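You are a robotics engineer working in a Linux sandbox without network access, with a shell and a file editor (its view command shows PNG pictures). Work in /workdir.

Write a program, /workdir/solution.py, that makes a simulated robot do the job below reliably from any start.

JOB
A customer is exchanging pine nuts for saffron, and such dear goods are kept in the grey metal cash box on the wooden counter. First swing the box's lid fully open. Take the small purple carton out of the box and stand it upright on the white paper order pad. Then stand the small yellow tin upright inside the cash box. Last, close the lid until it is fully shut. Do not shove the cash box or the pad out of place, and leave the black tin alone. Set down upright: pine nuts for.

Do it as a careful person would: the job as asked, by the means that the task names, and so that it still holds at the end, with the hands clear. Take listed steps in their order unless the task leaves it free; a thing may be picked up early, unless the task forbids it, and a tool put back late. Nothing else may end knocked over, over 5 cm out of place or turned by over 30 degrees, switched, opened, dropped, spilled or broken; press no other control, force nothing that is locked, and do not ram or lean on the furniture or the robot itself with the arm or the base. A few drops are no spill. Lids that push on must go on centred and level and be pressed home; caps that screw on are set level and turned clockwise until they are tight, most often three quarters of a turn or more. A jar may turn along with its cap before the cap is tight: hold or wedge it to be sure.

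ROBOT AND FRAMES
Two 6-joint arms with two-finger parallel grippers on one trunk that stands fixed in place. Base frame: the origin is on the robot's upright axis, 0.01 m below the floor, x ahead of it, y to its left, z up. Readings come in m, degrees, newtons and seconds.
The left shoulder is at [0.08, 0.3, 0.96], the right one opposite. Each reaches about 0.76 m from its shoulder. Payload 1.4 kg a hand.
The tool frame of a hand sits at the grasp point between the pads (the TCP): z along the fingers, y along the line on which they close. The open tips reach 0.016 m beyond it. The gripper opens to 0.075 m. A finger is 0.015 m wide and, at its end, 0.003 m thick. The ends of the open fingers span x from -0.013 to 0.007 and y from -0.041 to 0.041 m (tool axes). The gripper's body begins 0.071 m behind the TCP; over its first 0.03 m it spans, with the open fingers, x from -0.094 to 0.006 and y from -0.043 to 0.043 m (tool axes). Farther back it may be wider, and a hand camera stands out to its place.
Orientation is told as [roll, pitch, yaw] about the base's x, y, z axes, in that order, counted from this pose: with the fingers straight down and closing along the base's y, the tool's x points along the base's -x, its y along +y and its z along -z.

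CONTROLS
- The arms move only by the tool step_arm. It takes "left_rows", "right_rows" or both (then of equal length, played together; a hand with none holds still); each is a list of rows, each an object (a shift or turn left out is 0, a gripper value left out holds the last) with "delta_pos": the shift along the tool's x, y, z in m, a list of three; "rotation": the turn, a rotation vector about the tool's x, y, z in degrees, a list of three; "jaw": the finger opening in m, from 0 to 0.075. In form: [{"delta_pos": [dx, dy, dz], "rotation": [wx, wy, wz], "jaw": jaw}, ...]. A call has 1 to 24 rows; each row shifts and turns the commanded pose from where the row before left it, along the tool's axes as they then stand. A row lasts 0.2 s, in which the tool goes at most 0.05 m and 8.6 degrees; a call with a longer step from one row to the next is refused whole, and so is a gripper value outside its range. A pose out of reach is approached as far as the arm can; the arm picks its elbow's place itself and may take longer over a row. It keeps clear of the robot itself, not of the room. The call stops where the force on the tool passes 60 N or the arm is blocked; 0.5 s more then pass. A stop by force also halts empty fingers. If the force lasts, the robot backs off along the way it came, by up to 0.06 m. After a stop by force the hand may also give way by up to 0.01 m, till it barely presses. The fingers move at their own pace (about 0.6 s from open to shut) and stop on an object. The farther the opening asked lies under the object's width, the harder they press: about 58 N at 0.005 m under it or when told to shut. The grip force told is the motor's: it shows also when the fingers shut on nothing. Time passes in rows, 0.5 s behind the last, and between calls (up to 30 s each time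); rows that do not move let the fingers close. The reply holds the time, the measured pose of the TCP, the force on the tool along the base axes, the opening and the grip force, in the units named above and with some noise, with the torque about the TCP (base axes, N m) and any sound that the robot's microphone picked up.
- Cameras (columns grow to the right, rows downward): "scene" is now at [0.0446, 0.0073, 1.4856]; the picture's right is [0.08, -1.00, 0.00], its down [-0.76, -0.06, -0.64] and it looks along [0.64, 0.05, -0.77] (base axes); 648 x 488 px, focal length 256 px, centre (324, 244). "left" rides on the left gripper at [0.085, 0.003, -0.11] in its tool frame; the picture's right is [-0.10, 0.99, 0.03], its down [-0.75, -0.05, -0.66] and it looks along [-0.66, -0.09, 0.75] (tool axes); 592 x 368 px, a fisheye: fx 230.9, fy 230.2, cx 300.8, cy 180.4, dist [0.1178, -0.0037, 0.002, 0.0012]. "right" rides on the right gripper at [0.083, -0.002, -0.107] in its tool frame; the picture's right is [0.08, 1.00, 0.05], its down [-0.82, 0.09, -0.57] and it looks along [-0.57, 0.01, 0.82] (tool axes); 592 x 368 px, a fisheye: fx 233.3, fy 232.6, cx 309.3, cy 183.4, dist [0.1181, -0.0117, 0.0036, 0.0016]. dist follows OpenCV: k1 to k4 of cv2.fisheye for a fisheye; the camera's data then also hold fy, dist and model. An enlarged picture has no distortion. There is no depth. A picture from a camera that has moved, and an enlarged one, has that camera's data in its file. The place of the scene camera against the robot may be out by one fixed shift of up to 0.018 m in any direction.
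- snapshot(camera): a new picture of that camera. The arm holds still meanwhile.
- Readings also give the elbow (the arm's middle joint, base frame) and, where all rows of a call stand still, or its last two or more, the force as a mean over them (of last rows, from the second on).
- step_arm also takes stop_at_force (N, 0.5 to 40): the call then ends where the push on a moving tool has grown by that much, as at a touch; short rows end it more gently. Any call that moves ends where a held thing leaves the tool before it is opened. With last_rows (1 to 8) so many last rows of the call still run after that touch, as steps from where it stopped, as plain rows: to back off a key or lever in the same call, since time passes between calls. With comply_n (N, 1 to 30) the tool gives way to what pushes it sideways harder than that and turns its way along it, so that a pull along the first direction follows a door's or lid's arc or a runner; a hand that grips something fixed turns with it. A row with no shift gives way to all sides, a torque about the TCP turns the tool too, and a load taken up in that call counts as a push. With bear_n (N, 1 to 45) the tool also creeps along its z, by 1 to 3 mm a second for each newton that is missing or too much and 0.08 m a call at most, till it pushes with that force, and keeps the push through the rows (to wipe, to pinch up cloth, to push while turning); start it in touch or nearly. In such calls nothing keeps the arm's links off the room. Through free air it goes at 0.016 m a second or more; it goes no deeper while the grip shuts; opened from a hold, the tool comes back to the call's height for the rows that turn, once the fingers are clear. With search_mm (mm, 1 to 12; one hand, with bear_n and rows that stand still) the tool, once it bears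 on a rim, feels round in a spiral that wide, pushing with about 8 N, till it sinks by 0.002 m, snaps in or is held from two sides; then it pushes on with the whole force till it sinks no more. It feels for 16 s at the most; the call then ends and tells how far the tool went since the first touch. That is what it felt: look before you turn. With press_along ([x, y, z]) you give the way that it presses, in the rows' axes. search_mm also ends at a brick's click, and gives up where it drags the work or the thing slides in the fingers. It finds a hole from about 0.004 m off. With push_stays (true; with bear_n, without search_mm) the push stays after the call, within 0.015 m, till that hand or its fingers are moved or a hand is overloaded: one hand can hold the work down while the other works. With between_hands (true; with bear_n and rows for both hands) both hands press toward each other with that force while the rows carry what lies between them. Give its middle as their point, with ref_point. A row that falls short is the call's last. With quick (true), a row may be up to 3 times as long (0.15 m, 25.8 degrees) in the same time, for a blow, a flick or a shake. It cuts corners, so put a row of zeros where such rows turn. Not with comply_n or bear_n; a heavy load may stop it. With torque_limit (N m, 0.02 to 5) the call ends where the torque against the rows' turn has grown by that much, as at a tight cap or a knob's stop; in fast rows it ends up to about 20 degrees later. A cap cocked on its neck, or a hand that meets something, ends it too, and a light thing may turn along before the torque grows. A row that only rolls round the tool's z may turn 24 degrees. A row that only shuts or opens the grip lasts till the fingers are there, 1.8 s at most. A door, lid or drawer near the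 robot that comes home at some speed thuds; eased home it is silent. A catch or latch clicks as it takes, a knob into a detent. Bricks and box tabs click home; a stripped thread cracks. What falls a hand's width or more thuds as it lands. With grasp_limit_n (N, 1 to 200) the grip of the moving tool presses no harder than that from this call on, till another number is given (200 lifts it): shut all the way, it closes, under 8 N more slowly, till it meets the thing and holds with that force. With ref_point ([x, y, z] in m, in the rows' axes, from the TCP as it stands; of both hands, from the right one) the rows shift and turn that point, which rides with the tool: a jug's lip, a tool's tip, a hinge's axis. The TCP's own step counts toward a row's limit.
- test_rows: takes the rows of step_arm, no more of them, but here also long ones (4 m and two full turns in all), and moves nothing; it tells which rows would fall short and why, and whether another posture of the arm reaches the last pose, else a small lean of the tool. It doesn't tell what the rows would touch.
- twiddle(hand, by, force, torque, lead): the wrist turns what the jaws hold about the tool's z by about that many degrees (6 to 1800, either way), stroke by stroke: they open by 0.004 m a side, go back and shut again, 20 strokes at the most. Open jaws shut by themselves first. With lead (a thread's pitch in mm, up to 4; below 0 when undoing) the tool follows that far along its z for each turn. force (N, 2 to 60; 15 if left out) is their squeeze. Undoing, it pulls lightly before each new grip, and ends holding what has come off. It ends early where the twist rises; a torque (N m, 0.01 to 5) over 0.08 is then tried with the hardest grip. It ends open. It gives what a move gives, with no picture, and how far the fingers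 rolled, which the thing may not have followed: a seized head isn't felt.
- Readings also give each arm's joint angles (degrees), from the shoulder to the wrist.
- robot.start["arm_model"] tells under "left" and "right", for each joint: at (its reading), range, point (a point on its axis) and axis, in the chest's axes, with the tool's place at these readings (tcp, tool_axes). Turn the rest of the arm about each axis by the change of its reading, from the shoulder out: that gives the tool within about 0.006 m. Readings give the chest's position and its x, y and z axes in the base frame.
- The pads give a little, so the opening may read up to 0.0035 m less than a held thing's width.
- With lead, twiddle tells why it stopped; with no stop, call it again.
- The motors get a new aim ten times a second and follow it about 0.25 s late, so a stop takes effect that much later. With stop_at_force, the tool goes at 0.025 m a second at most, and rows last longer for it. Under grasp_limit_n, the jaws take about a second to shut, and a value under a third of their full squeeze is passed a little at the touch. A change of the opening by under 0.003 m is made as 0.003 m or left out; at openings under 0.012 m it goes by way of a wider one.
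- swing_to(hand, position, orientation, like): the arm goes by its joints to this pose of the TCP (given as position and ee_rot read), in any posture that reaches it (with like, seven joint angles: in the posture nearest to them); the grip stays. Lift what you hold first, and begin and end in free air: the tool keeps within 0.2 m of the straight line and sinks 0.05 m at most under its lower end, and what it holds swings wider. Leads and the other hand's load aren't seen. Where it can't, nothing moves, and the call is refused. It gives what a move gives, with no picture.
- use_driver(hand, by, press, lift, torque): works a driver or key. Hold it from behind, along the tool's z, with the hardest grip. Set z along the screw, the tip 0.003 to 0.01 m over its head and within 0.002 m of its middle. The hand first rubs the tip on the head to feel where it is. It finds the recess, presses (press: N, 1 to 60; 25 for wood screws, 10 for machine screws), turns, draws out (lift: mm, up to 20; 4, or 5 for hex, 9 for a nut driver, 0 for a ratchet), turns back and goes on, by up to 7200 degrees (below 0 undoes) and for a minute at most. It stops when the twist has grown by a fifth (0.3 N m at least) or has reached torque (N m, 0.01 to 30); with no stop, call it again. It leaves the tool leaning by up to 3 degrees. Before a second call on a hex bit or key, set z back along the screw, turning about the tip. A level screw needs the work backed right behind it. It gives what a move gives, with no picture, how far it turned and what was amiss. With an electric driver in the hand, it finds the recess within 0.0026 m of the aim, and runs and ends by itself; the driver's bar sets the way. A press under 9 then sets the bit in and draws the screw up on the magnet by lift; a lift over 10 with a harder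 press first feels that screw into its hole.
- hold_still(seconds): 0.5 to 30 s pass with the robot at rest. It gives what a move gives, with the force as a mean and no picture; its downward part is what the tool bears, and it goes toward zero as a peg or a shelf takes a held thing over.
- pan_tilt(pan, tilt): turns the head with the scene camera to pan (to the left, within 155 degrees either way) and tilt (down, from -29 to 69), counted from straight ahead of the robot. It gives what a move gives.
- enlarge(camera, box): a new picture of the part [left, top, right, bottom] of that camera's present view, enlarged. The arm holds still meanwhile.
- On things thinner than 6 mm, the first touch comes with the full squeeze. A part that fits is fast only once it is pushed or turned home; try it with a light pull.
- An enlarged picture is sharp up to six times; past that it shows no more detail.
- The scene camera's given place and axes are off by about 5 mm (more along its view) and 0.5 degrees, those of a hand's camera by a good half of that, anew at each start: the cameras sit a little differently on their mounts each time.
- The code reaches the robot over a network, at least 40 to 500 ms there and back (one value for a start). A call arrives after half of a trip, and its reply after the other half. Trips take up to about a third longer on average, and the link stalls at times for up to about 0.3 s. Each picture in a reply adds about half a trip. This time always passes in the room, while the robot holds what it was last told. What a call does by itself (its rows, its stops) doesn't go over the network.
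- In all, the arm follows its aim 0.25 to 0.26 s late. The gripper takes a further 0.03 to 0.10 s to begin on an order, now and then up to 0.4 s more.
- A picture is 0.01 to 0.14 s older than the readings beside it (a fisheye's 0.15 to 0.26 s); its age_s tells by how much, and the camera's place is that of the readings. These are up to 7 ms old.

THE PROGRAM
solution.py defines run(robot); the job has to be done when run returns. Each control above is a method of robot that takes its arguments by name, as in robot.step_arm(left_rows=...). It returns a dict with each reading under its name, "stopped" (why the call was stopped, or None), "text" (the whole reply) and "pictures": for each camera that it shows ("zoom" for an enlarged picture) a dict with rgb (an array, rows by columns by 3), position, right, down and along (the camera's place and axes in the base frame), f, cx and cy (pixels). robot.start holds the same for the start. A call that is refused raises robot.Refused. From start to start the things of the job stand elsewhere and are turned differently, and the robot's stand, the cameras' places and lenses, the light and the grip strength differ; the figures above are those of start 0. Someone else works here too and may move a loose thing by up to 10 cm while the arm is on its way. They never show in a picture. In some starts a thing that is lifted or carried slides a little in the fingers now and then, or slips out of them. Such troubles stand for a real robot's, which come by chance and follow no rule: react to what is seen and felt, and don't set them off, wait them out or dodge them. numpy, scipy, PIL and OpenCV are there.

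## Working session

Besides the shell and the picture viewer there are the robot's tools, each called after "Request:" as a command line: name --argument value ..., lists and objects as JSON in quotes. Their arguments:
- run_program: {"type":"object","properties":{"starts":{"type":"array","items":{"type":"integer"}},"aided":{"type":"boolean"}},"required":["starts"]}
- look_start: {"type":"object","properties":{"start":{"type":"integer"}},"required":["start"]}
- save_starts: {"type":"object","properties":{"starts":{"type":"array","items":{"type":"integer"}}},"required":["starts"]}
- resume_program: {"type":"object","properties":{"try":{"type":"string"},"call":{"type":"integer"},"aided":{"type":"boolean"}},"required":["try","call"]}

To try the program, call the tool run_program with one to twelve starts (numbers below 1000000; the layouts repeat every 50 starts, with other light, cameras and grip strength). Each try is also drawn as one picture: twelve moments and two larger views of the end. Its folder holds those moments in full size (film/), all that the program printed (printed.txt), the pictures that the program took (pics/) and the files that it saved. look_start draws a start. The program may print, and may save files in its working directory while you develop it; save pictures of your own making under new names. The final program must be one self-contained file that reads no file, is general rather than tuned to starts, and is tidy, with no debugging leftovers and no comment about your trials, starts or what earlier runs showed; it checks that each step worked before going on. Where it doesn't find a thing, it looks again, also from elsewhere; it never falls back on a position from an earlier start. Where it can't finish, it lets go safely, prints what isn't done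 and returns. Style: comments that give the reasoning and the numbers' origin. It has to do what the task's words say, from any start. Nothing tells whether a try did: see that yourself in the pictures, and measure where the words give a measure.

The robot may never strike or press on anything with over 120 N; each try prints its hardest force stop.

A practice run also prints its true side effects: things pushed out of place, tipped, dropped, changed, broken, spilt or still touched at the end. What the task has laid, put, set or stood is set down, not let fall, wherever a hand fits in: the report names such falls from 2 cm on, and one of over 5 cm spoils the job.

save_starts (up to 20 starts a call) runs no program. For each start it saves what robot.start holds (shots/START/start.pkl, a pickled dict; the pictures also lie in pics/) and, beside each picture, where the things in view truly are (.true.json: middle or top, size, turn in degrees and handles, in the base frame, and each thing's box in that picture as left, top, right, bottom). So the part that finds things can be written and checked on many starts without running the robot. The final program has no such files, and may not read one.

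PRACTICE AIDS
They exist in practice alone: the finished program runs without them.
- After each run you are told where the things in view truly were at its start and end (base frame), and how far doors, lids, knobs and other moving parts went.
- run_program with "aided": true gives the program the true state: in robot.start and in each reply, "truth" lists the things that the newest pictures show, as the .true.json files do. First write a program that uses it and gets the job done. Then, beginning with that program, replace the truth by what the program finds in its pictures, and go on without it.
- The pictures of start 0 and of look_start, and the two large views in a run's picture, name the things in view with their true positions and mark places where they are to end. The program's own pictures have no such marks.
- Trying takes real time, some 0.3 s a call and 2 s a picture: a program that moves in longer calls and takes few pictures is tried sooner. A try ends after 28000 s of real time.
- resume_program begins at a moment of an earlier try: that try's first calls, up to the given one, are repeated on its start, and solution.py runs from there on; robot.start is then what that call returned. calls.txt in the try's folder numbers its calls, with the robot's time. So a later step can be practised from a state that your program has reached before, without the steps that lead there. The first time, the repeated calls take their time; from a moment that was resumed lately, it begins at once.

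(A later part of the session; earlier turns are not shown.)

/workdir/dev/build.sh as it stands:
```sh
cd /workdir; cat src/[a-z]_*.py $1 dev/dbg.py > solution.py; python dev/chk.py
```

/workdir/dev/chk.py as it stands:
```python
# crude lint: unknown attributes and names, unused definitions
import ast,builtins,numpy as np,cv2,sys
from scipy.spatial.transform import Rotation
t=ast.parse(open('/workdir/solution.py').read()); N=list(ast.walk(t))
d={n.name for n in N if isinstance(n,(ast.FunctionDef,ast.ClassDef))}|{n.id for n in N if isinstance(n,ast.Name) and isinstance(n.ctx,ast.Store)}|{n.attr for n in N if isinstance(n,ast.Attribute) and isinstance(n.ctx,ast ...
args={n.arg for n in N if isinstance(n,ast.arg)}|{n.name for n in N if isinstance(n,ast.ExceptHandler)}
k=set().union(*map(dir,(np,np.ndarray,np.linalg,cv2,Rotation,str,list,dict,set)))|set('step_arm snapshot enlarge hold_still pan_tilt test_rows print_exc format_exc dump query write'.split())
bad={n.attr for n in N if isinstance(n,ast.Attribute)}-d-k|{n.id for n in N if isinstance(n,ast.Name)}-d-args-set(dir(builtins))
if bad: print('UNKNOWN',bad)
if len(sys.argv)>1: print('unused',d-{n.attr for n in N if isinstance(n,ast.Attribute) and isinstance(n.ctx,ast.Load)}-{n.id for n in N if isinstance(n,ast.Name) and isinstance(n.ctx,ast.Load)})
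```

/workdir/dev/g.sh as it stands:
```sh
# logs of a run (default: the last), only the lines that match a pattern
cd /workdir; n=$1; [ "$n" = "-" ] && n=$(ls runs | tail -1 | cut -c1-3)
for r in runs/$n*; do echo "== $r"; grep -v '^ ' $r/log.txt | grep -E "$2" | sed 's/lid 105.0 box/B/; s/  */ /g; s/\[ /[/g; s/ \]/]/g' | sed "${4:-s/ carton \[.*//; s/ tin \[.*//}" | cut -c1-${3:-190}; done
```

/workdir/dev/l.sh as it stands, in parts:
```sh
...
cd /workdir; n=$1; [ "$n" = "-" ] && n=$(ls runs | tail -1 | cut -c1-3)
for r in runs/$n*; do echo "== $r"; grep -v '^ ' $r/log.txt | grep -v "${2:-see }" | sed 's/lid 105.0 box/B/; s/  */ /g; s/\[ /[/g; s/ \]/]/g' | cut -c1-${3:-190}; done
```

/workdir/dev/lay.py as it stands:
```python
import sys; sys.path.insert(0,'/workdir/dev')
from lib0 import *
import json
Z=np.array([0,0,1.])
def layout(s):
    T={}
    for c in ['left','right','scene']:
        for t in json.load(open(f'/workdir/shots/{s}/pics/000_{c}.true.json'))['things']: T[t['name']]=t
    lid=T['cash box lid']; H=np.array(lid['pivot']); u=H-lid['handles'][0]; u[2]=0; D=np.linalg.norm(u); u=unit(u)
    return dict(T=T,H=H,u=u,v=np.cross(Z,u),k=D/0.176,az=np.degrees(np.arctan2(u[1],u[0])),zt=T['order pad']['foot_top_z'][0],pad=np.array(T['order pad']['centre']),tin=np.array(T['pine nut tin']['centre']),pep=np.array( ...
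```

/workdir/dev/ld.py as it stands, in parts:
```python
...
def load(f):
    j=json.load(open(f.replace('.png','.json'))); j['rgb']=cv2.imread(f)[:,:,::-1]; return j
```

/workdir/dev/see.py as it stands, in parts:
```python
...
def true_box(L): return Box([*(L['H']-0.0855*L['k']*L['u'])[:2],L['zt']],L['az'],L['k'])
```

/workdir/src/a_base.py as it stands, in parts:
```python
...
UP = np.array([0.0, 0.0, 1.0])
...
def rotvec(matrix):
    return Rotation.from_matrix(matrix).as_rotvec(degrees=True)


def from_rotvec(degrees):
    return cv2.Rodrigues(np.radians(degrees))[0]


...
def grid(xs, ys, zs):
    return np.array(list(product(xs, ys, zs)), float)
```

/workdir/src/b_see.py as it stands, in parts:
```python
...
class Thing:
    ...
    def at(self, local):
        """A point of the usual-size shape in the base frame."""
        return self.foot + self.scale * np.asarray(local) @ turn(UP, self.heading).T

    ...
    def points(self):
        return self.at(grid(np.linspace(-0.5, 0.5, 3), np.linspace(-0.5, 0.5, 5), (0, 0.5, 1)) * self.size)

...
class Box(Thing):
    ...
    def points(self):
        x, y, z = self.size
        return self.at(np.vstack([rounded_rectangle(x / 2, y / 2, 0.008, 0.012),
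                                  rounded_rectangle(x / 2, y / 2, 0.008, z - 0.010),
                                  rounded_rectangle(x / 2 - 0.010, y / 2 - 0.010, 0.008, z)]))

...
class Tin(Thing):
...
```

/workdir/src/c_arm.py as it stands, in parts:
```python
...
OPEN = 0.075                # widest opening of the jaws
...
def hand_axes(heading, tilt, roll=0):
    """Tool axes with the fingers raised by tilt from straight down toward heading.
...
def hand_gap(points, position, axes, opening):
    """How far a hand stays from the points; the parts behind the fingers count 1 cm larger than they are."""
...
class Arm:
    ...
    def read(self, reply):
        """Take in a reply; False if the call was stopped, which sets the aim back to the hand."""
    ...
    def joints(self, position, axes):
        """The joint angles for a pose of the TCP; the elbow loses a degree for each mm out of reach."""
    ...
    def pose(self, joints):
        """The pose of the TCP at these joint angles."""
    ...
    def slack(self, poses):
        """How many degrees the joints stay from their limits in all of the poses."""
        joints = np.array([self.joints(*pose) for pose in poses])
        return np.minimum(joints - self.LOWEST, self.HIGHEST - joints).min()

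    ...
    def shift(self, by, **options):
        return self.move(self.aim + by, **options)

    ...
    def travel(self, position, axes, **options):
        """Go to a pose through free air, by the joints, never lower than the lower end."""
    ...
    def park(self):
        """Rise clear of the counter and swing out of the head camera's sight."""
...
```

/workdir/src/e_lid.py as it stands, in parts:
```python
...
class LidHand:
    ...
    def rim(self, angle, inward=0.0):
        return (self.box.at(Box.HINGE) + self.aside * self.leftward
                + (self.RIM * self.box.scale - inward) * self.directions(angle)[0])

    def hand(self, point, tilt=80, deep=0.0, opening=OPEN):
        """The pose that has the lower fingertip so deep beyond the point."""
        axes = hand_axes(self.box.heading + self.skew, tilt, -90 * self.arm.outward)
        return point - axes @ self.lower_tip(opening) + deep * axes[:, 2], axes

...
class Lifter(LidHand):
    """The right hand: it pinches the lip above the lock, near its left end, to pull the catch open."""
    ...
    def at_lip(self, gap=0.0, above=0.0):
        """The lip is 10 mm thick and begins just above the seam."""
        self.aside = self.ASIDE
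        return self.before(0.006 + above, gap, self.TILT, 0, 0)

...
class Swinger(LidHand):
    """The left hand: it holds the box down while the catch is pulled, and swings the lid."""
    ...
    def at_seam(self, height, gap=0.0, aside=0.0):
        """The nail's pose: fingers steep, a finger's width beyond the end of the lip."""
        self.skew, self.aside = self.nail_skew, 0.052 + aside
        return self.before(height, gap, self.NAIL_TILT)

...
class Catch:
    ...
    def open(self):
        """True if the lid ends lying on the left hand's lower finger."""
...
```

```bash
cd /workdir && sh dev/build.sh && wc -l solution.py
```

```text
1398 solution.py
```

Request:
run_program --starts '[50,59,64,65]' --aided true

```text
start 50: the program ran to its end; ended at 467 s after 342 calls; force stops 0; side effects: none; picture: runs/085_start50/film.png
truly, at the start (base frame, m): cash box lid middle [0.509, 0.063, 0.988], turned to -0.0 degrees (shut 0.0, open 105.0); saffron carton middle [0.491, 0.065, 0.944], turned 82.0 degrees; order pad middle [0.626, -0.152, 0.914], turned 174.0 degrees; pine nut tin middle [0.506, -0.137, 0.939], turned -167.0 degrees; pepper tin middle [0.435, -0.318, 0.939], turned 79.0 degrees; cash box middle [0.511, 0.063, 0.937], turned -98.0 degrees; cash register void key middle [0.656, -0.343, 1.078], slid to -0.0 (shut 0.0, open 0.004); cash register drawer release key middle [0.662, -0.395, 1.078], slid to -0.0 (shut 0.0, open 0.004); cash register drawer middle [0.683, -0.491, 0.944], slid to 0.0 (shut 0.0, open 0.24); cash register bag key middle [0.706, -0.337, 1.078], slid to -0.0 (shut 0.0, open 0.004)
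truly, at the end (base frame, m): cash box lid middle [0.533, 0.057, 0.988], turned to -0.0 degrees (shut 0.0, open 105.0); saffron carton middle [0.622, -0.155, 0.948], turned 123.0 degrees; order pad middle [0.626, -0.152, 0.914], turned 174.0 degrees; pine nut tin middle [0.509, 0.01, 0.943], turned -134.0 degrees; cash box top [0.535, 0.057, 0.914], turned -100.0 degrees; pepper tin middle [0.435, -0.318, 0.939], turned 79.0 degrees; cash register drawer release key middle [0.662, -0.395, 1.078], slid to -0.0 (shut 0.0, open 0.004); cash register void key middle [0.656, -0.343, 1.078], slid to -0.0 (shut 0.0, open 0.004); cash register total key middle [0.675, -0.498, 1.078], slid to -0.0 (shut 0.0, open 0.004); cash register juice key middle [0.712, -0.388, 1.078], slid to -0.0 (shut 0.0, open 0.004); cash register bag key middle [0.706, -0.337, 1.078], slid to -0.0 (shut 0.0, open 0.004); cash register chestnuts key middle [0.718, -0.44, 1.078], slid to -0.0 (shut 0.0, open 0.004); cash register drawer middle [0.683, -0.491, 0.944], slid to 0.0 (shut 0.0, open 0.24)
truly, parts that move: cash box lid turns from 0 (shut) to 105 (open) degrees: -0 at the start, -0 to 105 on the way, -0 at the end; cash register void key slides from 0 (shut) to 4 (open) mm: -0 at the start, -0 to -0 on the way, -0 at the end; cash register drawer release key slides from 0 (shut) to 4 (open) mm: -0 at the start, -0 to -0 on the way, -0 at the end; cash register drawer slides from 0 (shut) to 240 (open) mm: 0 at the start, 0 to 0 on the way, 0 at the end; cash register bag key slides from 0 (shut) to 4 (open) mm: -0 at the start, -0 to -0 on the way, -0 at the end; cash register juice key slides from 0 (shut) to 4 (open) mm: -0 at the start, -0 to -0 on the way, -0 at the end; cash register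 total key slides from 0 (shut) to 4 (open) mm: -0 at the start, -0 to -0 on the way, -0 at the end; cash register chestnuts key slides from 0 (shut) to 4 (open) mm: -0 at the start, -0 to -0 on the way, -0 at the end

start 59: the program ran to its end; ended at 475 s after 359 calls; force stops 0; side effects: none; picture: runs/085_start59/film.png
truly, at the start (base frame, m): cash box lid middle [0.569, -0.012, 0.987], turned to -0.0 degrees (shut 0.0, open 105.0); saffron carton middle [0.55, -0.008, 0.94], turned 78.0 degrees; order pad middle [0.604, -0.312, 0.91], turned -43.0 degrees; pine nut tin middle [0.379, -0.145, 0.936], turned -16.0 degrees; pepper tin middle [0.388, -0.39, 0.936], turned 93.0 degrees; cash box middle [0.571, -0.012, 0.934], turned -102.0 degrees; cash register void key middle [0.611, -0.491, 1.074], slid to -0.0 (shut 0.0, open 0.004)
truly, at the end (base frame, m): cash box lid middle [0.576, -0.011, 0.987], turned to -0.0 degrees (shut 0.0, open 105.0); saffron carton middle [0.615, -0.31, 0.944], turned 89.0 degrees; order pad middle [0.606, -0.313, 0.91], turned -43.0 degrees; pine nut tin middle [0.546, -0.033, 0.94], turned -15.0 degrees; pepper tin middle [0.388, -0.39, 0.936], turned 93.0 degrees; cash register void key middle [0.611, -0.491, 1.074], slid to -0.0 (shut 0.0, open 0.004); cash register drawer release key middle [0.605, -0.543, 1.074], slid to -0.0 (shut 0.0, open 0.004); cash register total key middle [0.594, -0.646, 1.074], slid to -0.0 (shut 0.0, open 0.004); cash register bag key middle [0.661, -0.497, 1.074], slid to -0.0 (shut 0.0, open 0.004); cash register juice key middle [0.655, -0.548, 1.074], slid to -0.0 (shut 0.0, open 0.004); cash register chestnuts key middle [0.65, -0.6, 1.074], slid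 to -0.0 (shut 0.0, open 0.004); cash register drawer middle [0.603, -0.641, 0.94], slid to 0.0 (shut 0.0, open 0.24); cash register parsley key middle [0.644, -0.652, 1.074], slid to -0.0 (shut 0.0, open 0.004); cash register granita key middle [0.71, -0.502, 1.074], slid to -0.0 (shut 0.0, open 0.004); cash register wine key middle [0.705, -0.554, 1.074], slid to -0.0 (shut 0.0, open 0.004)
truly, parts that move: cash box lid turns from 0 (shut) to 105 (open) degrees: -0 at the start, -0 to 105 on the way, -0 at the end; cash register void key slides from 0 (shut) to 4 (open) mm: -0 at the start, -0 to -0 on the way, -0 at the end; cash register drawer release key slides from 0 (shut) to 4 (open) mm: -0 at the start, -0 to -0 on the way, -0 at the end; cash register total key slides from 0 (shut) to 4 (open) mm: -0 at the start, -0 to -0 on the way, -0 at the end; cash register bag key slides from 0 (shut) to 4 (open) mm: -0 at the start, -0 to -0 on the way, -0 at the end; cash register juice key slides from 0 (shut) to 4 (open) mm: -0 at the start, -0 to -0 on the way, -0 at the end; cash register chestnuts key slides from 0 (shut) to 4 (open) mm: -0 at the start, -0 to -0 on the way, -0 at the end; cash register drawer slides from 0 (shut) to 240 (open) mm: 0 at the start, 0 to 0 on the way, 0 at the end

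start 64: the program ran to its end; ended at 609 s after 483 calls; force stops 0; side effects: pinoli tipped; pinoli was dropped, not set down; pine nut tin was let fall 8 cm into its place; picture: runs/085_start64/film.png
truly, at the start (base frame, m): cash box lid middle [0.555, -0.036, 0.979], turned to -0.0 degrees (shut 0.0, open 105.0); saffron carton middle [0.536, -0.038, 0.931], turned 95.0 degrees; order pad middle [0.632, -0.275, 0.902], turned 98.0 degrees; pine nut tin middle [0.487, -0.267, 0.928], turned -156.0 degrees; pepper tin middle [0.393, -0.384, 0.928], turned 119.0 degrees; cash box middle [0.558, -0.036, 0.926], turned -85.0 degrees; cash register void key middle [0.616, -0.449, 1.066], slid to -0.0 (shut 0.0, open 0.004); cash register drawer release key middle [0.613, -0.501, 1.066], slid to -0.0 (shut 0.0, open 0.004)
truly, at the end (base frame, m): cash box lid middle [0.72, -0.04, 1.041], turned to 105.0 degrees (shut 0.0, open 105.0); saffron carton middle [0.627, -0.271, 0.935], turned 60.0 degrees; order pad middle [0.632, -0.275, 0.902], turned 98.0 degrees; pine nut tin middle [0.508, -0.263, 0.922], turned -171.0 degrees; cash box top [0.581, -0.041, 0.902], turned -90.0 degrees; pepper tin middle [0.393, -0.384, 0.928], turned 119.0 degrees; cash register void key middle [0.616, -0.449, 1.066], slid to -0.0 (shut 0.0, open 0.004); cash register drawer release key middle [0.613, -0.501, 1.066], slid to -0.0 (shut 0.0, open 0.004); cash register total key middle [0.607, -0.605, 1.066], slid to -0.0 (shut 0.0, open 0.004); cash register bag key middle [0.666, -0.452, 1.066], slid to -0.0 (shut 0.0, open 0.004); cash register juice key middle [0.663, -0.504, 1.066], slid to -0.0 (shut 0.0, open 0.004); cash register chestnuts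 key middle [0.66, -0.556, 1.066], slid to -0.0 (shut 0.0, open 0.004); cash register drawer middle [0.616, -0.599, 0.932], slid to 0.0 (shut 0.0, open 0.24); cash register parsley key middle [0.657, -0.608, 1.066], slid to -0.0 (shut 0.0, open 0.004); cash register granita key middle [0.716, -0.455, 1.066], slid to -0.0 (shut 0.0, open 0.004); cash register wine key middle [0.713, -0.507, 1.066], slid to -0.0 (shut 0.0, open 0.004)
truly, parts that move: cash box lid turns from 0 (shut) to 105 (open) degrees: -0 at the start, -0 to 105 on the way, 105 at the end; cash register void key slides from 0 (shut) to 4 (open) mm: -0 at the start, -0 to -0 on the way, -0 at the end; cash register drawer release key slides from 0 (shut) to 4 (open) mm: -0 at the start, -0 to -0 on the way, -0 at the end; cash register bag key slides from 0 (shut) to 4 (open) mm: -0 at the start, -0 to -0 on the way, -0 at the end; cash register total key slides from 0 (shut) to 4 (open) mm: -0 at the start, -0 to -0 on the way, -0 at the end; cash register juice key slides from 0 (shut) to 4 (open) mm: -0 at the start, -0 to -0 on the way, -0 at the end; cash register chestnuts key slides from 0 (shut) to 4 (open) mm: -0 at the start, -0 to -0 on the way, -0 at the end; cash register drawer slides from 0 (shut) to 240 (open) mm: 0 at the start, 0 to 0 on the way, 0 at the end
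Failure('the yellow tin does not get to its place')

start 65: the program ran to its end; ended at 459 s after 316 calls; force stops 0; side effects: none; picture: runs/085_start65/film.png
truly, at the start (base frame, m): cash box lid middle [0.49, 0.125, 0.976], turned to -0.0 degrees (shut 0.0, open 105.0); saffron carton middle [0.472, 0.125, 0.934], turned 89.0 degrees; order pad middle [0.599, -0.167, 0.904], turned -144.0 degrees; pine nut tin middle [0.432, -0.126, 0.931], turned -48.0 degrees; pepper tin middle [0.408, -0.267, 0.931], turned 105.0 degrees; cash box middle [0.492, 0.125, 0.927], turned -91.0 degrees; cash register drawer middle [0.648, -0.487, 0.934], slid to 0.0 (shut 0.0, open 0.24); cash register void key middle [0.627, -0.338, 1.069], slid to -0.0 (shut 0.0, open 0.004); cash register drawer release key middle [0.631, -0.39, 1.069], slid to -0.0 (shut 0.0, open 0.004); cash register total key middle [0.64, -0.494, 1.069], slid to -0.0 (shut 0.0, open 0.004); cash register bag key middle [0.676, -0.334, 1.069], slid to -0.0 (shut 0.0, open 0.004); cash register juice key middle [0.681, -0.386, 1.069], slid to -0.0 (shut 0.0, open 0.004); cash register chestnuts key middle [0.685, -0.437, 1.069], slid to -0.0 (shut 0.0, open 0.004)
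truly, at the end (base frame, m): cash box lid middle [0.497, 0.126, 0.976], turned to -0.0 degrees (shut 0.0, open 105.0); saffron carton middle [0.561, -0.166, 0.938], turned 19.0 degrees; order pad middle [0.599, -0.167, 0.904], turned -144.0 degrees; pine nut tin middle [0.499, 0.115, 0.935], turned -4.0 degrees; cash box top [0.5, 0.126, 0.904], turned -91.0 degrees; pepper tin middle [0.408, -0.267, 0.931], turned 105.0 degrees; cash register drawer release key middle [0.631, -0.39, 1.069], slid to -0.0 (shut 0.0, open 0.004); cash register void key middle [0.627, -0.338, 1.069], slid to -0.0 (shut 0.0, open 0.004); cash register total key middle [0.64, -0.494, 1.069], slid to -0.0 (shut 0.0, open 0.004); cash register juice key middle [0.681, -0.386, 1.069], slid to -0.0 (shut 0.0, open 0.004); cash register chestnuts key middle [0.685, -0.437, 1.069], slid to -0.0 (shut 0.0, open 0.004); cash box middle [0.5, 0.126, 0.927], turned -91.0 degrees; cash register bag key middle [0.676, -0.334, 1.069], slid to -0.0 (shut 0.0, open 0.004); cash register drawer middle [0.648, -0.487, 0.934], slid to 0.0 (shut 0.0, open 0.24); cash register parsley key middle [0.69, -0.489, 1.069], slid to -0.0 (shut 0.0, open 0.004)
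truly, parts that move: cash box lid turns from 0 (shut) to 105 (open) degrees: -0 at the start, -0 to 105 on the way, -0 at the end; cash register drawer slides from 0 (shut) to 240 (open) mm: 0 at the start, 0 to 0 on the way, 0 at the end; cash register void key slides from 0 (shut) to 4 (open) mm: -0 at the start, -0 to -0 on the way, -0 at the end; cash register drawer release key slides from 0 (shut) to 4 (open) mm: -0 at the start, -0 to -0 on the way, -0 at the end; cash register total key slides from 0 (shut) to 4 (open) mm: -0 at the start, -0 to -0 on the way, -0 at the end; cash register bag key slides from 0 (shut) to 4 (open) mm: -0 at the start, -0 to -0 on the way, -0 at the end; cash register juice key slides from 0 (shut) to 4 (open) mm: -0 at the start, -0 to -0 on the way, -0 at the end; cash register chestnuts key slides from 0 (shut) to 4 (open) mm: -0 at the start, -0 to -0 on the way, -0 at the end
```

```bash
cd /workdir && sh dev/g.sh - 'spread|gone|lip| nail|seat (12)|pull [0-9]+ (True|False)|relax|propp|half|inside|let go|pushed|!!|Fail|Error|Refused|touched' 170
```

```text
== runs/085_start50
#15 spread 6 -25 || lid -0.0 box 0,0 y0 t0
#52 touched 6.2 [9.1 -3. -1.] || lid -0.0 box 5,-2 y0 t0
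#78 touched 0.6 [-4.2 1.1 0.4] || lid -0.0 box 6,-2 y0 t0
#79 lip 0.0082 [2.2 1.9 11.2] || lid 0.0 box 9,-1 y0 t0
#92 nail [-1.5 0.9 11.7] [-14.9 4.4 107. 27.3 -12.4 -75.8] || lid 0.0 box 10,-1 y0 t0
#100 seat 12 [-2.6 5.7 -1.8] || lid 0.1 box 10,-1 y0 t0
#102 pull 12 True [-2.5 5.7 -1.8] [-1.8 3.4 3.] 0.0078 || lid 0.2 box 10,-1 y0 t0
#104 pull 16 True [-2.5 5.7 -1.8] [-1.8 3.5 2.9] 0.0078 || lid 0.1 box 10,-1 y0 t0
#106 pull 20 True [6.2 7.8 -0.1] [-0.8 2.8 25.3] 0.0082 || lid 7.7 box 11,-1 y0 t0
#107 relaxed [8.9 1.1 9.] [4.7 -1.4 34.] 0.0078 || lid 10.4 box 11,-2 y0 t0
#108 propped [16.7 -2.2 15.9] [4.7 -1.4 34.] 0.0078 || lid 10.8 box 13,-3 y0 t0
#110 gone 1 || lid 11.6 box 14,-4 y0 t0
#112 gone 2 || lid 11.6 box 14,-4 y0 t0
#116 lifter gone [16.7 -2.2 15.9] || lid 16.4 box 23,-6 y-3 t0
#117 half [-2.1 -0.8 -27.3] || lid 29.5 box 23,-6 y-3 t0
#118 inside [-1.7 -0.7 -16.2] || lid 49.0 box 23,-6 y-3 t0
#126 let go || B 23,-6 y-3 t0
#129 pushed [25. -1.7 0.] || B 23,-6 y-3 t0
#338 !! None ['heard: click'] || lid -0.0 box 24,-6 y-2 t0
== runs/085_start59
#15 spread 6 -25 || lid -0.0 box 0,0 y0 t0
#50 touched 1 [4.5 -1.7 0.3] || lid -0.0 box 1,-1 y0 t0
#78 touched 0.8 [1. 4.3 -0.8] || lid -0.0 box 2,0 y0 t0
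#79 lip 0.0085 [1.5 6.2 -0.7] || lid 0.0 box 5,0 y0 t0
#94 nail [5.5 2.3 14.7] [-22.2 19.6 86.9 30. -8.2 -80.1] || lid 0.0 box 5,0 y0 t0
#102 seat 12 [6.6 7.5 -4.9] || lid 0.0 box 5,0 y0 t0
#104 pull 12 True [6.6 7.5 -4.9] [-1.8 4.4 3.4] 0.0085 || lid 0.1 box 5,0 y0 t0
#106 pull 16 True [6.6 7.5 -4.9] [-1.8 4.3 3.6] 0.0087 || lid 0.1 box 5,0 y0 t0
#108 pull 20 True [6.7 7.6 -5.1] [-1.8 4.3 3.4] 0.0087 || lid 0.1 box 5,0 y-1 t0
#110 pull 24 True [6.7 7.6 -5.] [-1.8 4.2 3.9] 0.0085 || lid 0.1 box 5,0 y-1 t0
#112 pull 28 True [34.1 6.5 -1.7] [1.3 3.4 40.6] 0.0088 || lid 12.6 box 7,0 y-1 t0
#113 relaxed [18.1 -3.9 20.] [4. 0.8 41.] 0.0081 || lid 11.8 box 8,1 y-1 t0
#114 propped [23.2 -6.4 22.6] [4. 0.8 41.] 0.0081 || lid 11.9 box 8,1 y-1 t0
#116 gone 1 || lid 12.1 box 8,1 y-1 t0
#118 gone 2 || lid 12.1 box 8,1 y-1 t0
#121 lifter gone [23.2 -6.4 22.6] || lid 12.0 box 8,1 y-2 t0
#122 half [-2.6 -2.4 -32.8] || lid 28.0 box 8,1 y-2 t0
#123 inside [-1.7 -2.6 -20.4] || lid 49.9 box 8,1 y-2 t0
#131 let go || B 8,1 y-2 t0
#134 pushed [8.3 3.3 0.] || B 8,1 y-2 t0
#356 !! None ['heard: click'] || lid -0.0 box 8,1 y-1 t0
== runs/085_start64
#15 spread 6 -25 || lid -0.0 box 0,0 y0 t0
#47 touched 1 [-1.8 -1. 2.9] || lid -0.0 box 0,-1 y0 t0
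#77 touched 1.4 [12.7 2.2 2.9] || lid -0.0 box 3,0 y0 t0
#78 lip 0.0084 [0.3 2.1 0.6] || lid 0.0 box 5,1 y-1 t0
#90 nail [6.5 1.9 15.5] [-33.7 16.6 92.8 27.3 9.9 -99.9] || lid 0.0 box 5,1 y-1 t0
#98 seat 12 [4.2 7.4 -5.] || lid 0.0 box 5,1 y-1 t0
#100 pull 12 True [4.2 7.4 -5.] [-1.4 2.5 2.9] 0.0084 || lid 0.1 box 5,1 y-1 t0
#102 pull 16 True [4.2 7.4 -5.] [-1.4 2.4 2.8] 0.0084 || lid 0.1 box 5,1 y-1 t0
#104 pull 20 True [4.7 7.7 -5.1] [-1.1 2.7 2.9] 0.0084 || lid 0.1 box 5,1 y-1 t0
#106 pull 24 True [5.3 7.8 -5.2] [-0.6 3.2 3.2] 0.0084 || lid 0.1 box 6,1 y-1 t0
#108 pull 28 True [8.7 8.4 -4.4] [3.4 4. 26.2] 0.0087 || lid 7.7 box 8,1 y-1 t0
#109 relaxed [14.5 -2.3 12.4] [4.4 0.6 33.9] 0.0084 || lid 9.6 box 7,1 y-1 t0
#110 propped [18.8 -4.1 17.5] [4.4 0.6 33.9] 0.0084 || lid 9.6 box 7,1 y-1 t0
#112 gone 1 || lid 9.7 box 7,1 y-1 t0
#114 gone 2 || lid 9.8 box 7,0 y-1 t0
#116 lifter gone [18.8 -4.1 17.5] || lid 13.9 box 23,-5 y-5 t0
#117 half [-4.4 -2.3 -38.4] || lid 24.8 box 23,-5 y-5 t0
#118 inside [-2.1 -3.4 -19.5] || lid 46.7 box 23,-5 y-5 t0
#126 let go || B 23,-5 y-5 t0
#129 pushed [23.3 1.7 0.] || B 23,-5 y-5 t0
#212 !! stopped in row 5 (right hand): the held thing left the tool; the commanded pose is now the measured one [] || B 23,-5 y-5 t0
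<run_path>.Failure: the yellow tin does not get to its place
== runs/085_start65
#15 spread 6 -25 || lid -0.0 box 0,0 y0 t0
#54 touched 2.2 [13. -0.3 -4.] || lid -0.0 box 2,0 y1 t0
#87 touched 0.6 [9. 2. 0.5] || lid -0.0 box 3,0 y0 t0
#88 lip 0.0081 [0.6 2.9 -0.4] || lid 0.0 box 5,1 y0 t1
#103 nail [4.5 1.1 14.8] [-9. -7.5 119.6 25. -10.9 -77.6] || lid 0.0 box 6,2 y0 t0
#111 seat 12 [5.5 6.3 -0.8] || lid 0.1 box 6,2 y0 t0
#113 pull 12 True [5.5 6.2 -0.7] [-2.4 2.7 1.6] 0.0077 || lid 0.2 box 6,2 y0 t0
#115 pull 16 True [6.7 6.5 -0.3] [-0.9 3.4 24.8] 0.0077 || lid 8.3 box 7,1 y0 t0
#116 relaxed [16. -1.8 11.] [4.2 -0.5 32.8] 0.0077 || lid 10.7 box 7,1 y0 t0
#117 propped [20.3 -1.9 17.8] [4.2 -0.5 32.8] 0.0077 || lid 10.7 box 7,1 y0 t0
#119 gone 1 || lid 10.9 box 7,1 y0 t0
#121 gone 2 || lid 10.9 box 7,1 y0 t0
#125 lifter gone [20.3 -1.9 17.8] || lid 11.3 box 7,1 y0 t0
#126 half [0.7 -0.6 -20.4] || lid 29.3 box 8,1 y0 t0
#127 inside [-0.3 -0.6 -17.5] || lid 49.0 box 8,1 y0 t0
#135 let go || B 8,1 y0 t0
#138 pushed [8.3 1.7 0.] || B 8,1 y0 t0
#312 !! None ['heard: click'] || lid -0.0 box 8,1 y0 t0
```

```bash
cd /workdir && grep -v '^ ' runs/085_start64/log.txt | sed -n '/pushed/,$p' | sed 's/lid 105.0 box/B/; s/  */ /g; s/\[ /[/g; s/ \]/]/g' | cut -c1-220 | head -90
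```

```text
#129 pushed [23.3 1.7 0.] || B 23,-5 y-5 t0
#131 wood behind 0 || B 23,-5 y-5 t0
#134 see purple carton [0.562 -0.04 0.9] 0.6852 0.9325 score 0.9833 || B 23,-5 y-5 t0
#135 see yellow tin [0.485 -0.26 0.9] 0 1.006 score 0.85 || B 23,-5 y-5 t0
#135 plan direct 37 36.51 ('right', 0.061542844000153224) [56.6 -4. 93.4 0.7 45.] [63. -27.2 94.2 -30. 45.] || B 23,-5 y-5 t0
#135 go 20 0.2 || B 23,-5 y-5 t0
#138 see hand [0.554 -0.041 0.902] -0.228 0.9331 score 0.5333 || B 23,-5 y-5 t0
#138 sight [-16.7 -1.7 1.6] -0.9132 0.5445 0.5333 || B 23,-5 y-5 t0
#138 offset [-8.2 -1. 1.6] || B 23,-5 y-5 t0
#141 see hand [0.555 -0.042 0.902] 0.1908 0.9324 score 0.625 || B 23,-5 y-5 t0
#141 sight [1.172 -0.588 0.091] -0.4945 0.6529 0.625 || B 23,-5 y-5 t0
#155 lowered [-4.6 -3.1 -5. -4.9 -4.9 -4. -5.4 -3.4 -4.2 -2.4 -0.4 -2.1] || B 23,-5 y-5 t0
#155 down [-0.3 -0.1 -2.2] || B 23,-5 y-5 t0
#157 see down [0.555 -0.042 0.902] 0.6852 0.9325 score 0 || B 23,-5 y-5 t0
#158 gripped 0.063 0.06154 || B 23,-5 y-5 t0 carton [0.56, -0.041, 0.931] t0 y91
#159 holding 0.063 || B 23,-5 y-5 t0 carton [0.556, -0.043, 1.022] t1 y91
#159 go 12 0.1331 || B 23,-5 y-5 t0
#160 holding 0.063 || B 23,-5 y-5 t0 carton [0.618, -0.27, 1.033] t1 y61
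#167 lowered [-10.8 -12.1 -12.8 -12.8] || B 23,-5 y-5 t0 carton [0.622, -0.271, 0.954] t2 y61
#175 held up [-12. -12.9 -14.4 -13.6 -11.2 -8. -4.4 -0.6] || B 23,-5 y-5 t0 carton [0.626, -0.271, 0.935] t0 y61
#175 standing [4.6 -0.5 -6.6] || B 23,-5 y-5 t0
#177 released || B 23,-5 y-5 t0 carton [0.627, -0.271, 0.935] t0 y60
#178 risen || B 23,-5 y-5 t0
#178 go 18 0.1831 || B 23,-5 y-5 t0
#182 see purple carton [0.63 -0.269 0.9] -29.69 0.9335 score 0.975 || B 23,-5 y-5 t0
#185 see yellow tin [0.485 -0.26 0.9] 0 1.007 score 0.825 || B 23,-5 y-5 t0
#186 see purple carton [0.63 -0.269 0.9] -29.67 0.9334 score 0.9833 || B 23,-5 y-5 t0
#186 plan direct 9 9.437 ('right', 0.04634334618278457) [48.9 -26. 93.8 0. 39.] [55.6 -3.5 94.2 15. 39.] || B 23,-5 y-5 t0
#186 go 11 0.11 || B 23,-5 y-5 t0
#189 see hand [0.482 -0.265 0.9] 0 1.007 score 0.5667 || B 23,-5 y-5 t0
#189 sight [4. -3.4 -1.7] 0 0.7159 0.5667 || B 23,-5 y-5 t0
#189 offset [-3. -5. -0.] || B 23,-5 y-5 t0
#192 see hand [0.48 -0.268 0.901] 0 1.008 score 0.775 || B 23,-5 y-5 t0
#192 sight [-2. -2.7 0.9] 0 0.8056 0.775 || B 23,-5 y-5 t0
#207 lowered [5.3 4.5 4.7 4.5 5.9 7.2 6. 6. 5.6 6.3 5.9 5.6 7.1 6.6] || B 23,-5 y-5 t0
#207 down [-0.872 0.13 1.651] || B 23,-5 y-5 t0
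#209 see down [0.48 -0.268 0.901] 0 1.007 score 0 || B 23,-5 y-5 t0
#210 gripped 0.0468 0.04634 || B 23,-5 y-5 t0
#211 holding 0.0468 || B 23,-5 y-5 t0 tin [0.486, -0.267, 1.015] t2 y-156
#211 go 12 0.12 || B 23,-5 y-5 t0
#212 !! stopped in row 5 (right hand): the held thing left the tool; the commanded pose is now the measured one [] || B 23,-5 y-5 t0 tin [0.521, -0.261, 0.922] t90 y-171
#212 holding 0.0102 || B 23,-5 y-5 t0
#212 go 12 0.12 || B 23,-5 y-5 t0
#216 see yellow tin [0.514 -0.271 0.9] 0 0.9965 score 0.3417 || B 23,-5 y-5 t0 tin [0.508, -0.263, 0.922] t90 y-171
#217 see purple carton [0.63 -0.269 0.9] -29.75 0.9336 score 0.975 || B 23,-5 y-5 t0
#217 plan direct 10 9.533 ('right', 0.045840245846939645) [51.8 -27.1 93.7 -0. 39.] [55.6 -3.5 94.1 15. 39.] || B 23,-5 y-5 t0
#217 go 13 0.13 || B 23,-5 y-5 t0
#220 see hand [0.484 -0.265 0.93] 0 0.9976 score 0.325 || B 23,-5 y-5 t0
#220 sight [-24.7 13.4 29.5] 0 0.5369 0.325 || B 23,-5 y-5 t0
#220 offset [-29.7 5.7 30.4] || B 23,-5 y-5 t0
#220 go 13 0.13 || B 23,-5 y-5 t0
#224 see yellow tin [0.511 -0.267 0.9] 0 0.9836 score 0.2333 || B 23,-5 y-5 t0
#227 see yellow tin [0.511 -0.271 0.9] 0 0.9859 score 0.3417 || B 23,-5 y-5 t0
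#228 see purple carton [0.625 -0.268 0.9] -30.04 0.9323 score 0.9833 || B 23,-5 y-5 t0
#228 plan direct 10 9.692 ('right', 0.04535041503980821) [51.5 -27.1 93.7 0. 39.] [55.6 -3.5 94.1 15. 39.] || B 23,-5 y-5 t0
#228 go 12 0.12 || B 23,-5 y-5 t0
#231 see hand [0.482 -0.266 0.931] 0 0.9868 score 0.3667 || B 23,-5 y-5 t0
#231 sight [-23.6 13.2 30.] 0 0.581 0.3667 || B 23,-5 y-5 t0
#231 offset [-28.6 5.5 30.9] || B 23,-5 y-5 t0
#234 see hand [0.478 -0.265 0.925] 0 0.9862 score 0.4417 || B 23,-5 y-5 t0
#234 sight [-3.7 0.8 -6.] 0 0.7254 0.4417 || B 23,-5 y-5 t0
#250 lowered [-2.1 -3.1 -2.8 -1. -1.8 -1.8 -1.6 -0.5 -1.5 -1. 1.5 1.8 3.3 3.8 3.8] || B 23,-5 y-5 t0
#250 down [-0.136 -0.257 1.76] || B 23,-5 y-5 t0
#252 see down [0.478 -0.265 0.925] 0 0.9859 score 0 || B 23,-5 y-5 t0
#253 gripped 0 0.04535 || B 23,-5 y-5 t0
#255 go 12 0.12 || B 23,-5 y-5 t0
#259 see yellow tin [0.514 -0.271 0.9] 0 0.9962 score 0.3417 || B 23,-5 y-5 t0
#260 see purple carton [0.63 -0.269 0.9] -29.64 0.9329 score 0.975 || B 23,-5 y-5 t0
#260 plan direct 10 9.541 ('right', 0.04582319135386738) [51.8 -27.1 93.7 -0. 39.] [55.6 -3.5 94.1 15. 39.] || B 23,-5 y-5 t0
#260 go 12 0.12 || B 23,-5 y-5 t0
#263 see hand [0.478 -0.264 0.934] 0 0.9963 score 0.375 || B 23,-5 y-5 t0
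#263 sight [-3.5 0.2 9.1] 0 0.6552 0.375 || B 23,-5 y-5 t0
#263 offset [-35.9 6.6 34.1] || B 23,-5 y-5 t0
#266 see hand [0.477 -0.265 0.925] 1.063e-25 0.9963 score 0.45 || B 23,-5 y-5 t0
#266 sight [-0.6 -0.6 -9.1] 1.063e-25 0.6919 0.45 || B 23,-5 y-5 t0
#282 lowered [-3.1 -3.3 -3. -2. -3. -2. -0.8 -0.8 -1.6 -0.2 0.2 1.6 3.2 2.8 4.3 4.2] || B 23,-5 y-5 t0
#282 down [-1.007 -0.45 1.266] || B 23,-5 y-5 t0
#284 see down [0.477 -0.265 0.925] 0 0.9962 score 0 || B 23,-5 y-5 t0
#285 gripped 0.0003 0.04582 || B 23,-5 y-5 t0
#287 go 12 0.12 || B 23,-5 y-5 t0
#291 see yellow tin [0.514 -0.27 0.9] 0 0.9898 score 0.3417 || B 23,-5 y-5 t0
#292 see purple carton [0.63 -0.269 0.9] -29.76 0.9336 score 0.9667 || B 23,-5 y-5 t0
#292 plan direct 10 9.641 ('right', 0.04553155204223281) [51.8 -27. 93.7 -0. 39.] [55.6 -3.5 94.1 15. 39.] || B 23,-5 y-5 t0
#292 go 12 0.12 || B 23,-5 y-5 t0
#295 see hand [0.477 -0.265 0.933] 0 0.9898 score 0.4333 || B 23,-5 y-5 t0
#295 sight [0.1 -0.9 8.2] 0 0.701 0.4333 || B 23,-5 y-5 t0
#295 offset [-36.4 5.1 33.2] || B 23,-5 y-5 t0
#298 see hand [0.477 -0.265 0.925] 0 0.99 score 0.4417 || B 23,-5 y-5 t0
#298 sight [-0.3 -0.8 -7.7] 0 0.7051 0.4417 || B 23,-5 y-5 t0
#315 lowered [1.8 2.2 1. 0.8 2.9 2. 2.7 3.9 4.5 3.6 4.9 4.6 4.3 4.4 4.6] || B 23,-5 y-5 t0
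```

```bash
cd /workdir && cat dev/see.py && ls runs/085_start64 runs/085_start64/pics | head -30; tail -5 runs/085_start64/calls.txt
```

```text
import sys,pickle,json; sys.path.insert(0,'/workdir/dev')
from lay import layout
from mont import mont
exec(open('/workdir/src/a_base.py').read()+open('/workdir/src/b_see.py').read())
np.set_printoptions(precision=2,suppress=True,linewidth=220)
def true_things(T):
    o={}
    for n,K,d in(('cash box',Box,90),('order pad',Pad,90),('pine nut tin',Tin,0),('saffron carton',Carton,90)):
        if n in T:
            t=T[n]; o[K]=K([*t['centre'][:2],t['foot_top_z'][0]],wrap(t['yaw']+d,180),sum(t['size'])/sum(K.size) if K is not Box else t['size'][0]/0.254)
    return o
def draw(view,things,im=None,col=(0,255,0),k=1,pts=None):
    if im is None: im=cv2.resize((255*(view.picture['rgb'][:,:,::-1]/255.)**0.75).astype(np.uint8),None,fx=k,fy=k,interpolation=cv2.INTER_CUBIC)
    for t in things:
        if t is None: continue
        s=Screen(view.eye,t.middle); P=s.solid(along_outline(t.outline(s),200)[0]); uv=(np.array(view.pixels(P)).T+0.5)*k-0.5
        cv2.polylines(im,[np.int32(np.clip(uv,-9999,9999)*16)],True,col,1,cv2.LINE_AA,4)
    if pts is not None:
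        for p in (np.array(view.pixels(pts)).T+0.5)*k-0.5: cv2.circle(im,tuple(np.int32(p*16)),16,(0,0,255),-1,cv2.LINE_AA,4)
    return im
def true_box(L): return Box([*(L['H']-0.0855*L['k']*L['u'])[:2],L['zt']],L['az'],L['k'])
runs/085_start64:
calls.txt
film
film.png
log.txt
out.pkl
pics
printed.txt
solution.py

runs/085_start64/pics:
000_left.json
000_left.png
000_right.json
000_right.png
000_scene.json
000_scene.png
007_scene.json
007_scene.png
008_zoom.json
008_zoom.png
010_scene.json
010_scene.png
011_zoom.json
011_zoom.png
013_scene.json
013_scene.png
014_zoom.json
014_zoom.png
015_zoom.json
479 597.6 s snapshot
480 601.3 s step_arm
481 602.7 s step_arm
482 605.7 s step_arm
483 608.8 s step_arm
```

View /workdir/runs/085_start64/film.png

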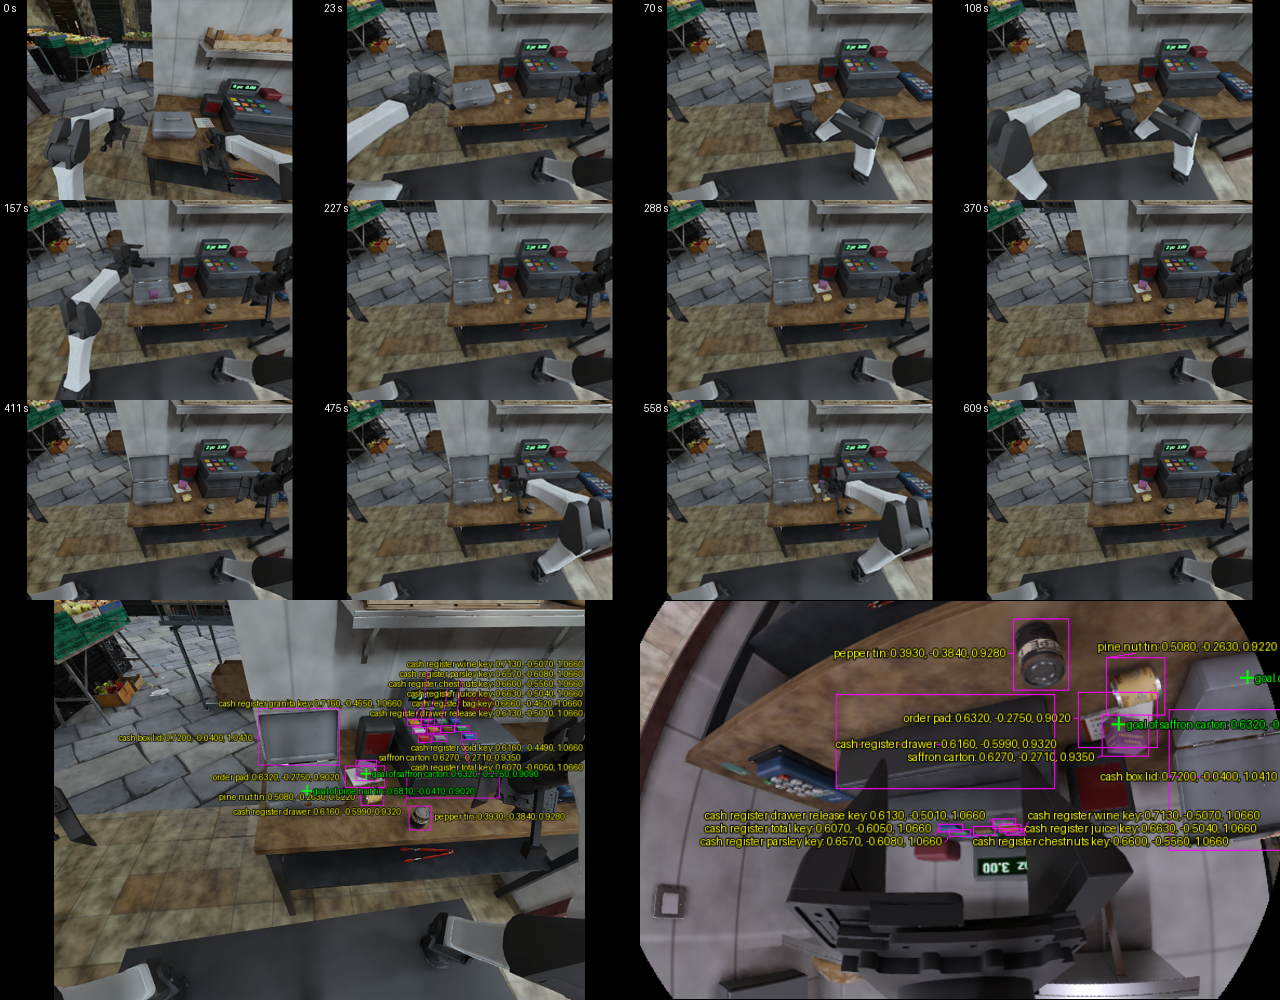

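```bash
cd /workdir && cat > dev/t34.py <<'EOF'
from see import *
say=lambda *a:None
exec(open('/workdir/src/c_arm.py').read()+open('/workdir/src/e_lid.py').read())
class R0: start=pickle.load(open('/workdir/shots/0/start.pkl','rb'))
class Dry(Arm):
    def follow(s,poses,step=0.03,jaw=None,**o):
        for p,a in poses:
            w=rotvec(s.aim_axes.T@a); n=int(np.linalg.norm(p-s.aim)/0.015+np.linalg.norm(w)/8)+1
            s.tr+=[(s.aim+(p-s.aim)*k/n,s.aim_axes@from_rotvec(w*k/n)) for k in range(1,n+1)]; s.aim,s.aim_axes=s.position,s.axes=p,a
        return True
def cloud(p,a,w):
    L=[(x,sg*(w/2+y),z) for sg in(1,-1) for x,y,z in((0,0,.016),(0,.017,-.024),(-.04,.017,-.024),(.005,.035,-.064),(-.04,.035,-.064),(-.085,.035,-.064))]+[(x,0,-.12) for x in(0,.03,.06,.1)]+[(.085+.02*x,.02*y,-.115+.02*z) for x,y,z in np.vstack([np.eye(3),-np.eye(3)])]+[(-.044+.03*np.cos(t),.03*np.sin(t),z) for t in np.arange(0,6.2,1) for z in(-.11,-.15,-.19)]
    return p+np.array(L)@a.T
L,R=Dry(R0,'left'),Dry(R0,'right')
def trial(side,back,up,share,starts=range(50),show=False):
  W=[]
  for s in starts:
    ly=layout(s); box=true_box(ly); a,b=Swinger(L,None,box),Lifter(R,None,box); T=ly['T']
    for b.skew in range(6,41,4):
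        if R.slack([b.at_lip(0.04,0.08),b.at_lip(0.04),b.at_lip()])>6: break
    a.nail_skew=-22-b.skew/2; a.at_seam(0)
    P={'box':np.vstack([box.at(grid(np.linspace(-.085,.085,8),np.linspace(-.125,.125,12),(0.087,0.11)))]),'A':cloud(*a.hand(a.rim(11),55,0.026),OPEN)}
    P['tins']=np.vstack([Tin(np.array(T[n]['centre'])-0.03*UP).points() for n in('pepper tin','pine nut tin') if n in T])
    k=[t['centre'] for n,t in T.items() if 'key' in n]; P['reg']=np.array(k)+[-0.03,0.04,0] if k else np.ones((1,3))*9
    R.tr=[]; R.aim,R.aim_axes=R.position,R.axes=b.at_lip(0,0.03)
    R.shift(-0.04*R.aim_axes[:,2]); 
    R.shift((b.at_lip(0,up)[0]-R.aim)*UP-side*b.leftward-back*b.ahead); n=len(R.tr)
    there, home = R.joints(*b.at_lip(0.04, 0.08)), R.joints(R.home[:3], hand_axes(*R.home[3:]))
    w=R.pose(there+(home-there)*share)
    R.travel(*w); R.park(); tr=R.tr[n:]
    g={m:min(hand_gap(p,*q,b.JAWS) for q in (R.tr if m=='A' else tr))*1000 for m,p in P.items()}
    if show: print(s,n,[int(1000*hand_gap(P['A'],*q,b.JAWS)) for q in R.tr[:30]])
    W.append([s,b.skew,R.slack(R.tr),*g.values(),w[0][2]*100])
  W=np.array(W,float)
  print(side,back,up,share,'z',W[:,7].max().round())
  for c,nm in zip((2,3,4,5,6),'slack box A tins reg'.split()): print('  ',nm,[(int(w[0]),int(w[c])) for w in W[np.argsort(W[:,c])[:5]]])
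if __name__=='__main__':
    trial(0.02,0,0.07,[0.5,1,1,0.4,0,0],[0,9,14,15],True)
    for side in (0.05,0.08): trial(side,0,0.06,[0.5,1,1,0.4,0,0]); trial(side,0,0.06,[0.8,1,1,0.5,0,0])
EOF
cd dev && time python t34.py
```

```text
0 6 [10, 13, 19, 8, 8, 1, -3, 0, 4, 7, -2, -11, -18, -16, -7, -4, 1, 10, 19, 30, 40, 51, 60, 67, 70, 73, 81, 90, 99, 107]
9 6 [12, 14, 20, 9, 7, 2, -4, 0, 2, 5, 4, -3, -10, -13, -10, -3, 4, 9, 16, 24, 33, 42, 52, 61, 68, 71, 78, 87, 95, 104]
14 6 [12, 14, 21, 9, 7, 2, -5, -2, 0, 3, 6, 1, -4, -8, -7, -3, 3, 11, 18, 25, 32, 40, 48, 57, 62, 65, 74, 85, 94, 102]
15 6 [10, 12, 18, 7, 8, 0, -2, 2, 6, 6, -4, -12, -17, -15, -8, -3, 0, 6, 14, 22, 31, 41, 50, 60, 66, 74, 81, 86, 89, 92]
0.02 0 0.07 [0.5, 1, 1, 0.4, 0, 0] z 141.0
   slack [(15, 9), (14, 9), (9, 9), (0, 9)]
   box [(9, 21), (0, 22), (14, 22), (15, 24)]
   A [(0, -18), (15, -17), (9, -13), (14, -8)]
   tins [(9, 41), (0, 108), (14, 124), (15, 131)]
   reg [(15, 143), (14, 145), (0, 152), (9, 153)]
0.05 0 0.06 [0.5, 1, 1, 0.4, 0, 0] z 142.0
   slack [(45, 8), (47, 9), (1, 9), (2, 9), (6, 9)]
   box [(30, 16), (10, 17), (2, 17), (40, 17), (34, 18)]
   A [(0, -25), (40, -24), (45, -24), (15, -22), (5, -22)]
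   tins [(33, 23), (22, 25), (6, 26), (36, 28), (47, 28)]
   reg [(47, 115), (35, 122), (38, 126), (6, 127), (10, 128)]
0.05 0 0.06 [0.8, 1, 1, 0.5, 0, 0] z 137.0
   slack [(45, 8), (47, 9), (1, 9), (3, 9), (11, 9)]
   box [(2, 8), (45, 8), (40, 8), (0, 9), (10, 9)]
   A [(1, -28), (46, -28), (23, -28), (16, -28), (48, -28)]
   tins [(33, 21), (22, 22), (6, 23), (47, 25), (19, 26)]
   reg [(47, 71), (19, 76), (49, 81), (2, 82), (30, 83)]
0.08 0 0.06 [0.5, 1, 1, 0.4, 0, 0] z 142.0
   slack [(45, 8), (27, 9), (47, 9), (1, 9), (6, 9)]
   box [(40, 15), (0, 16), (10, 17), (32, 17), (45, 17)]
   A [(41, -20), (40, -15), (45, -15), (0, -15), (35, -14)]
   tins [(18, 23), (33, 23), (6, 25), (35, 26), (22, 26)]
   reg [(47, 112), (35, 122), (38, 126), (6, 127), (10, 128)]
0.08 0 0.06 [0.8, 1, 1, 0.5, 0, 0] z 137.0
   slack [(45, 8), (47, 9), (27, 9), (1, 9), (11, 9)]
   box [(40, 8), (10, 9), (32, 9), (2, 10), (15, 10)]
   A [(35, -26), (16, -25), (41, -24), (48, -24), (45, -24)]
   tins [(18, 20), (33, 21), (6, 22), (22, 23), (35, 24)]
   reg [(47, 67), (19, 69), (49, 72), (2, 80), (30, 82)]
real	0m11.465s
user	0m11.448s
sys	0m0.088s
```

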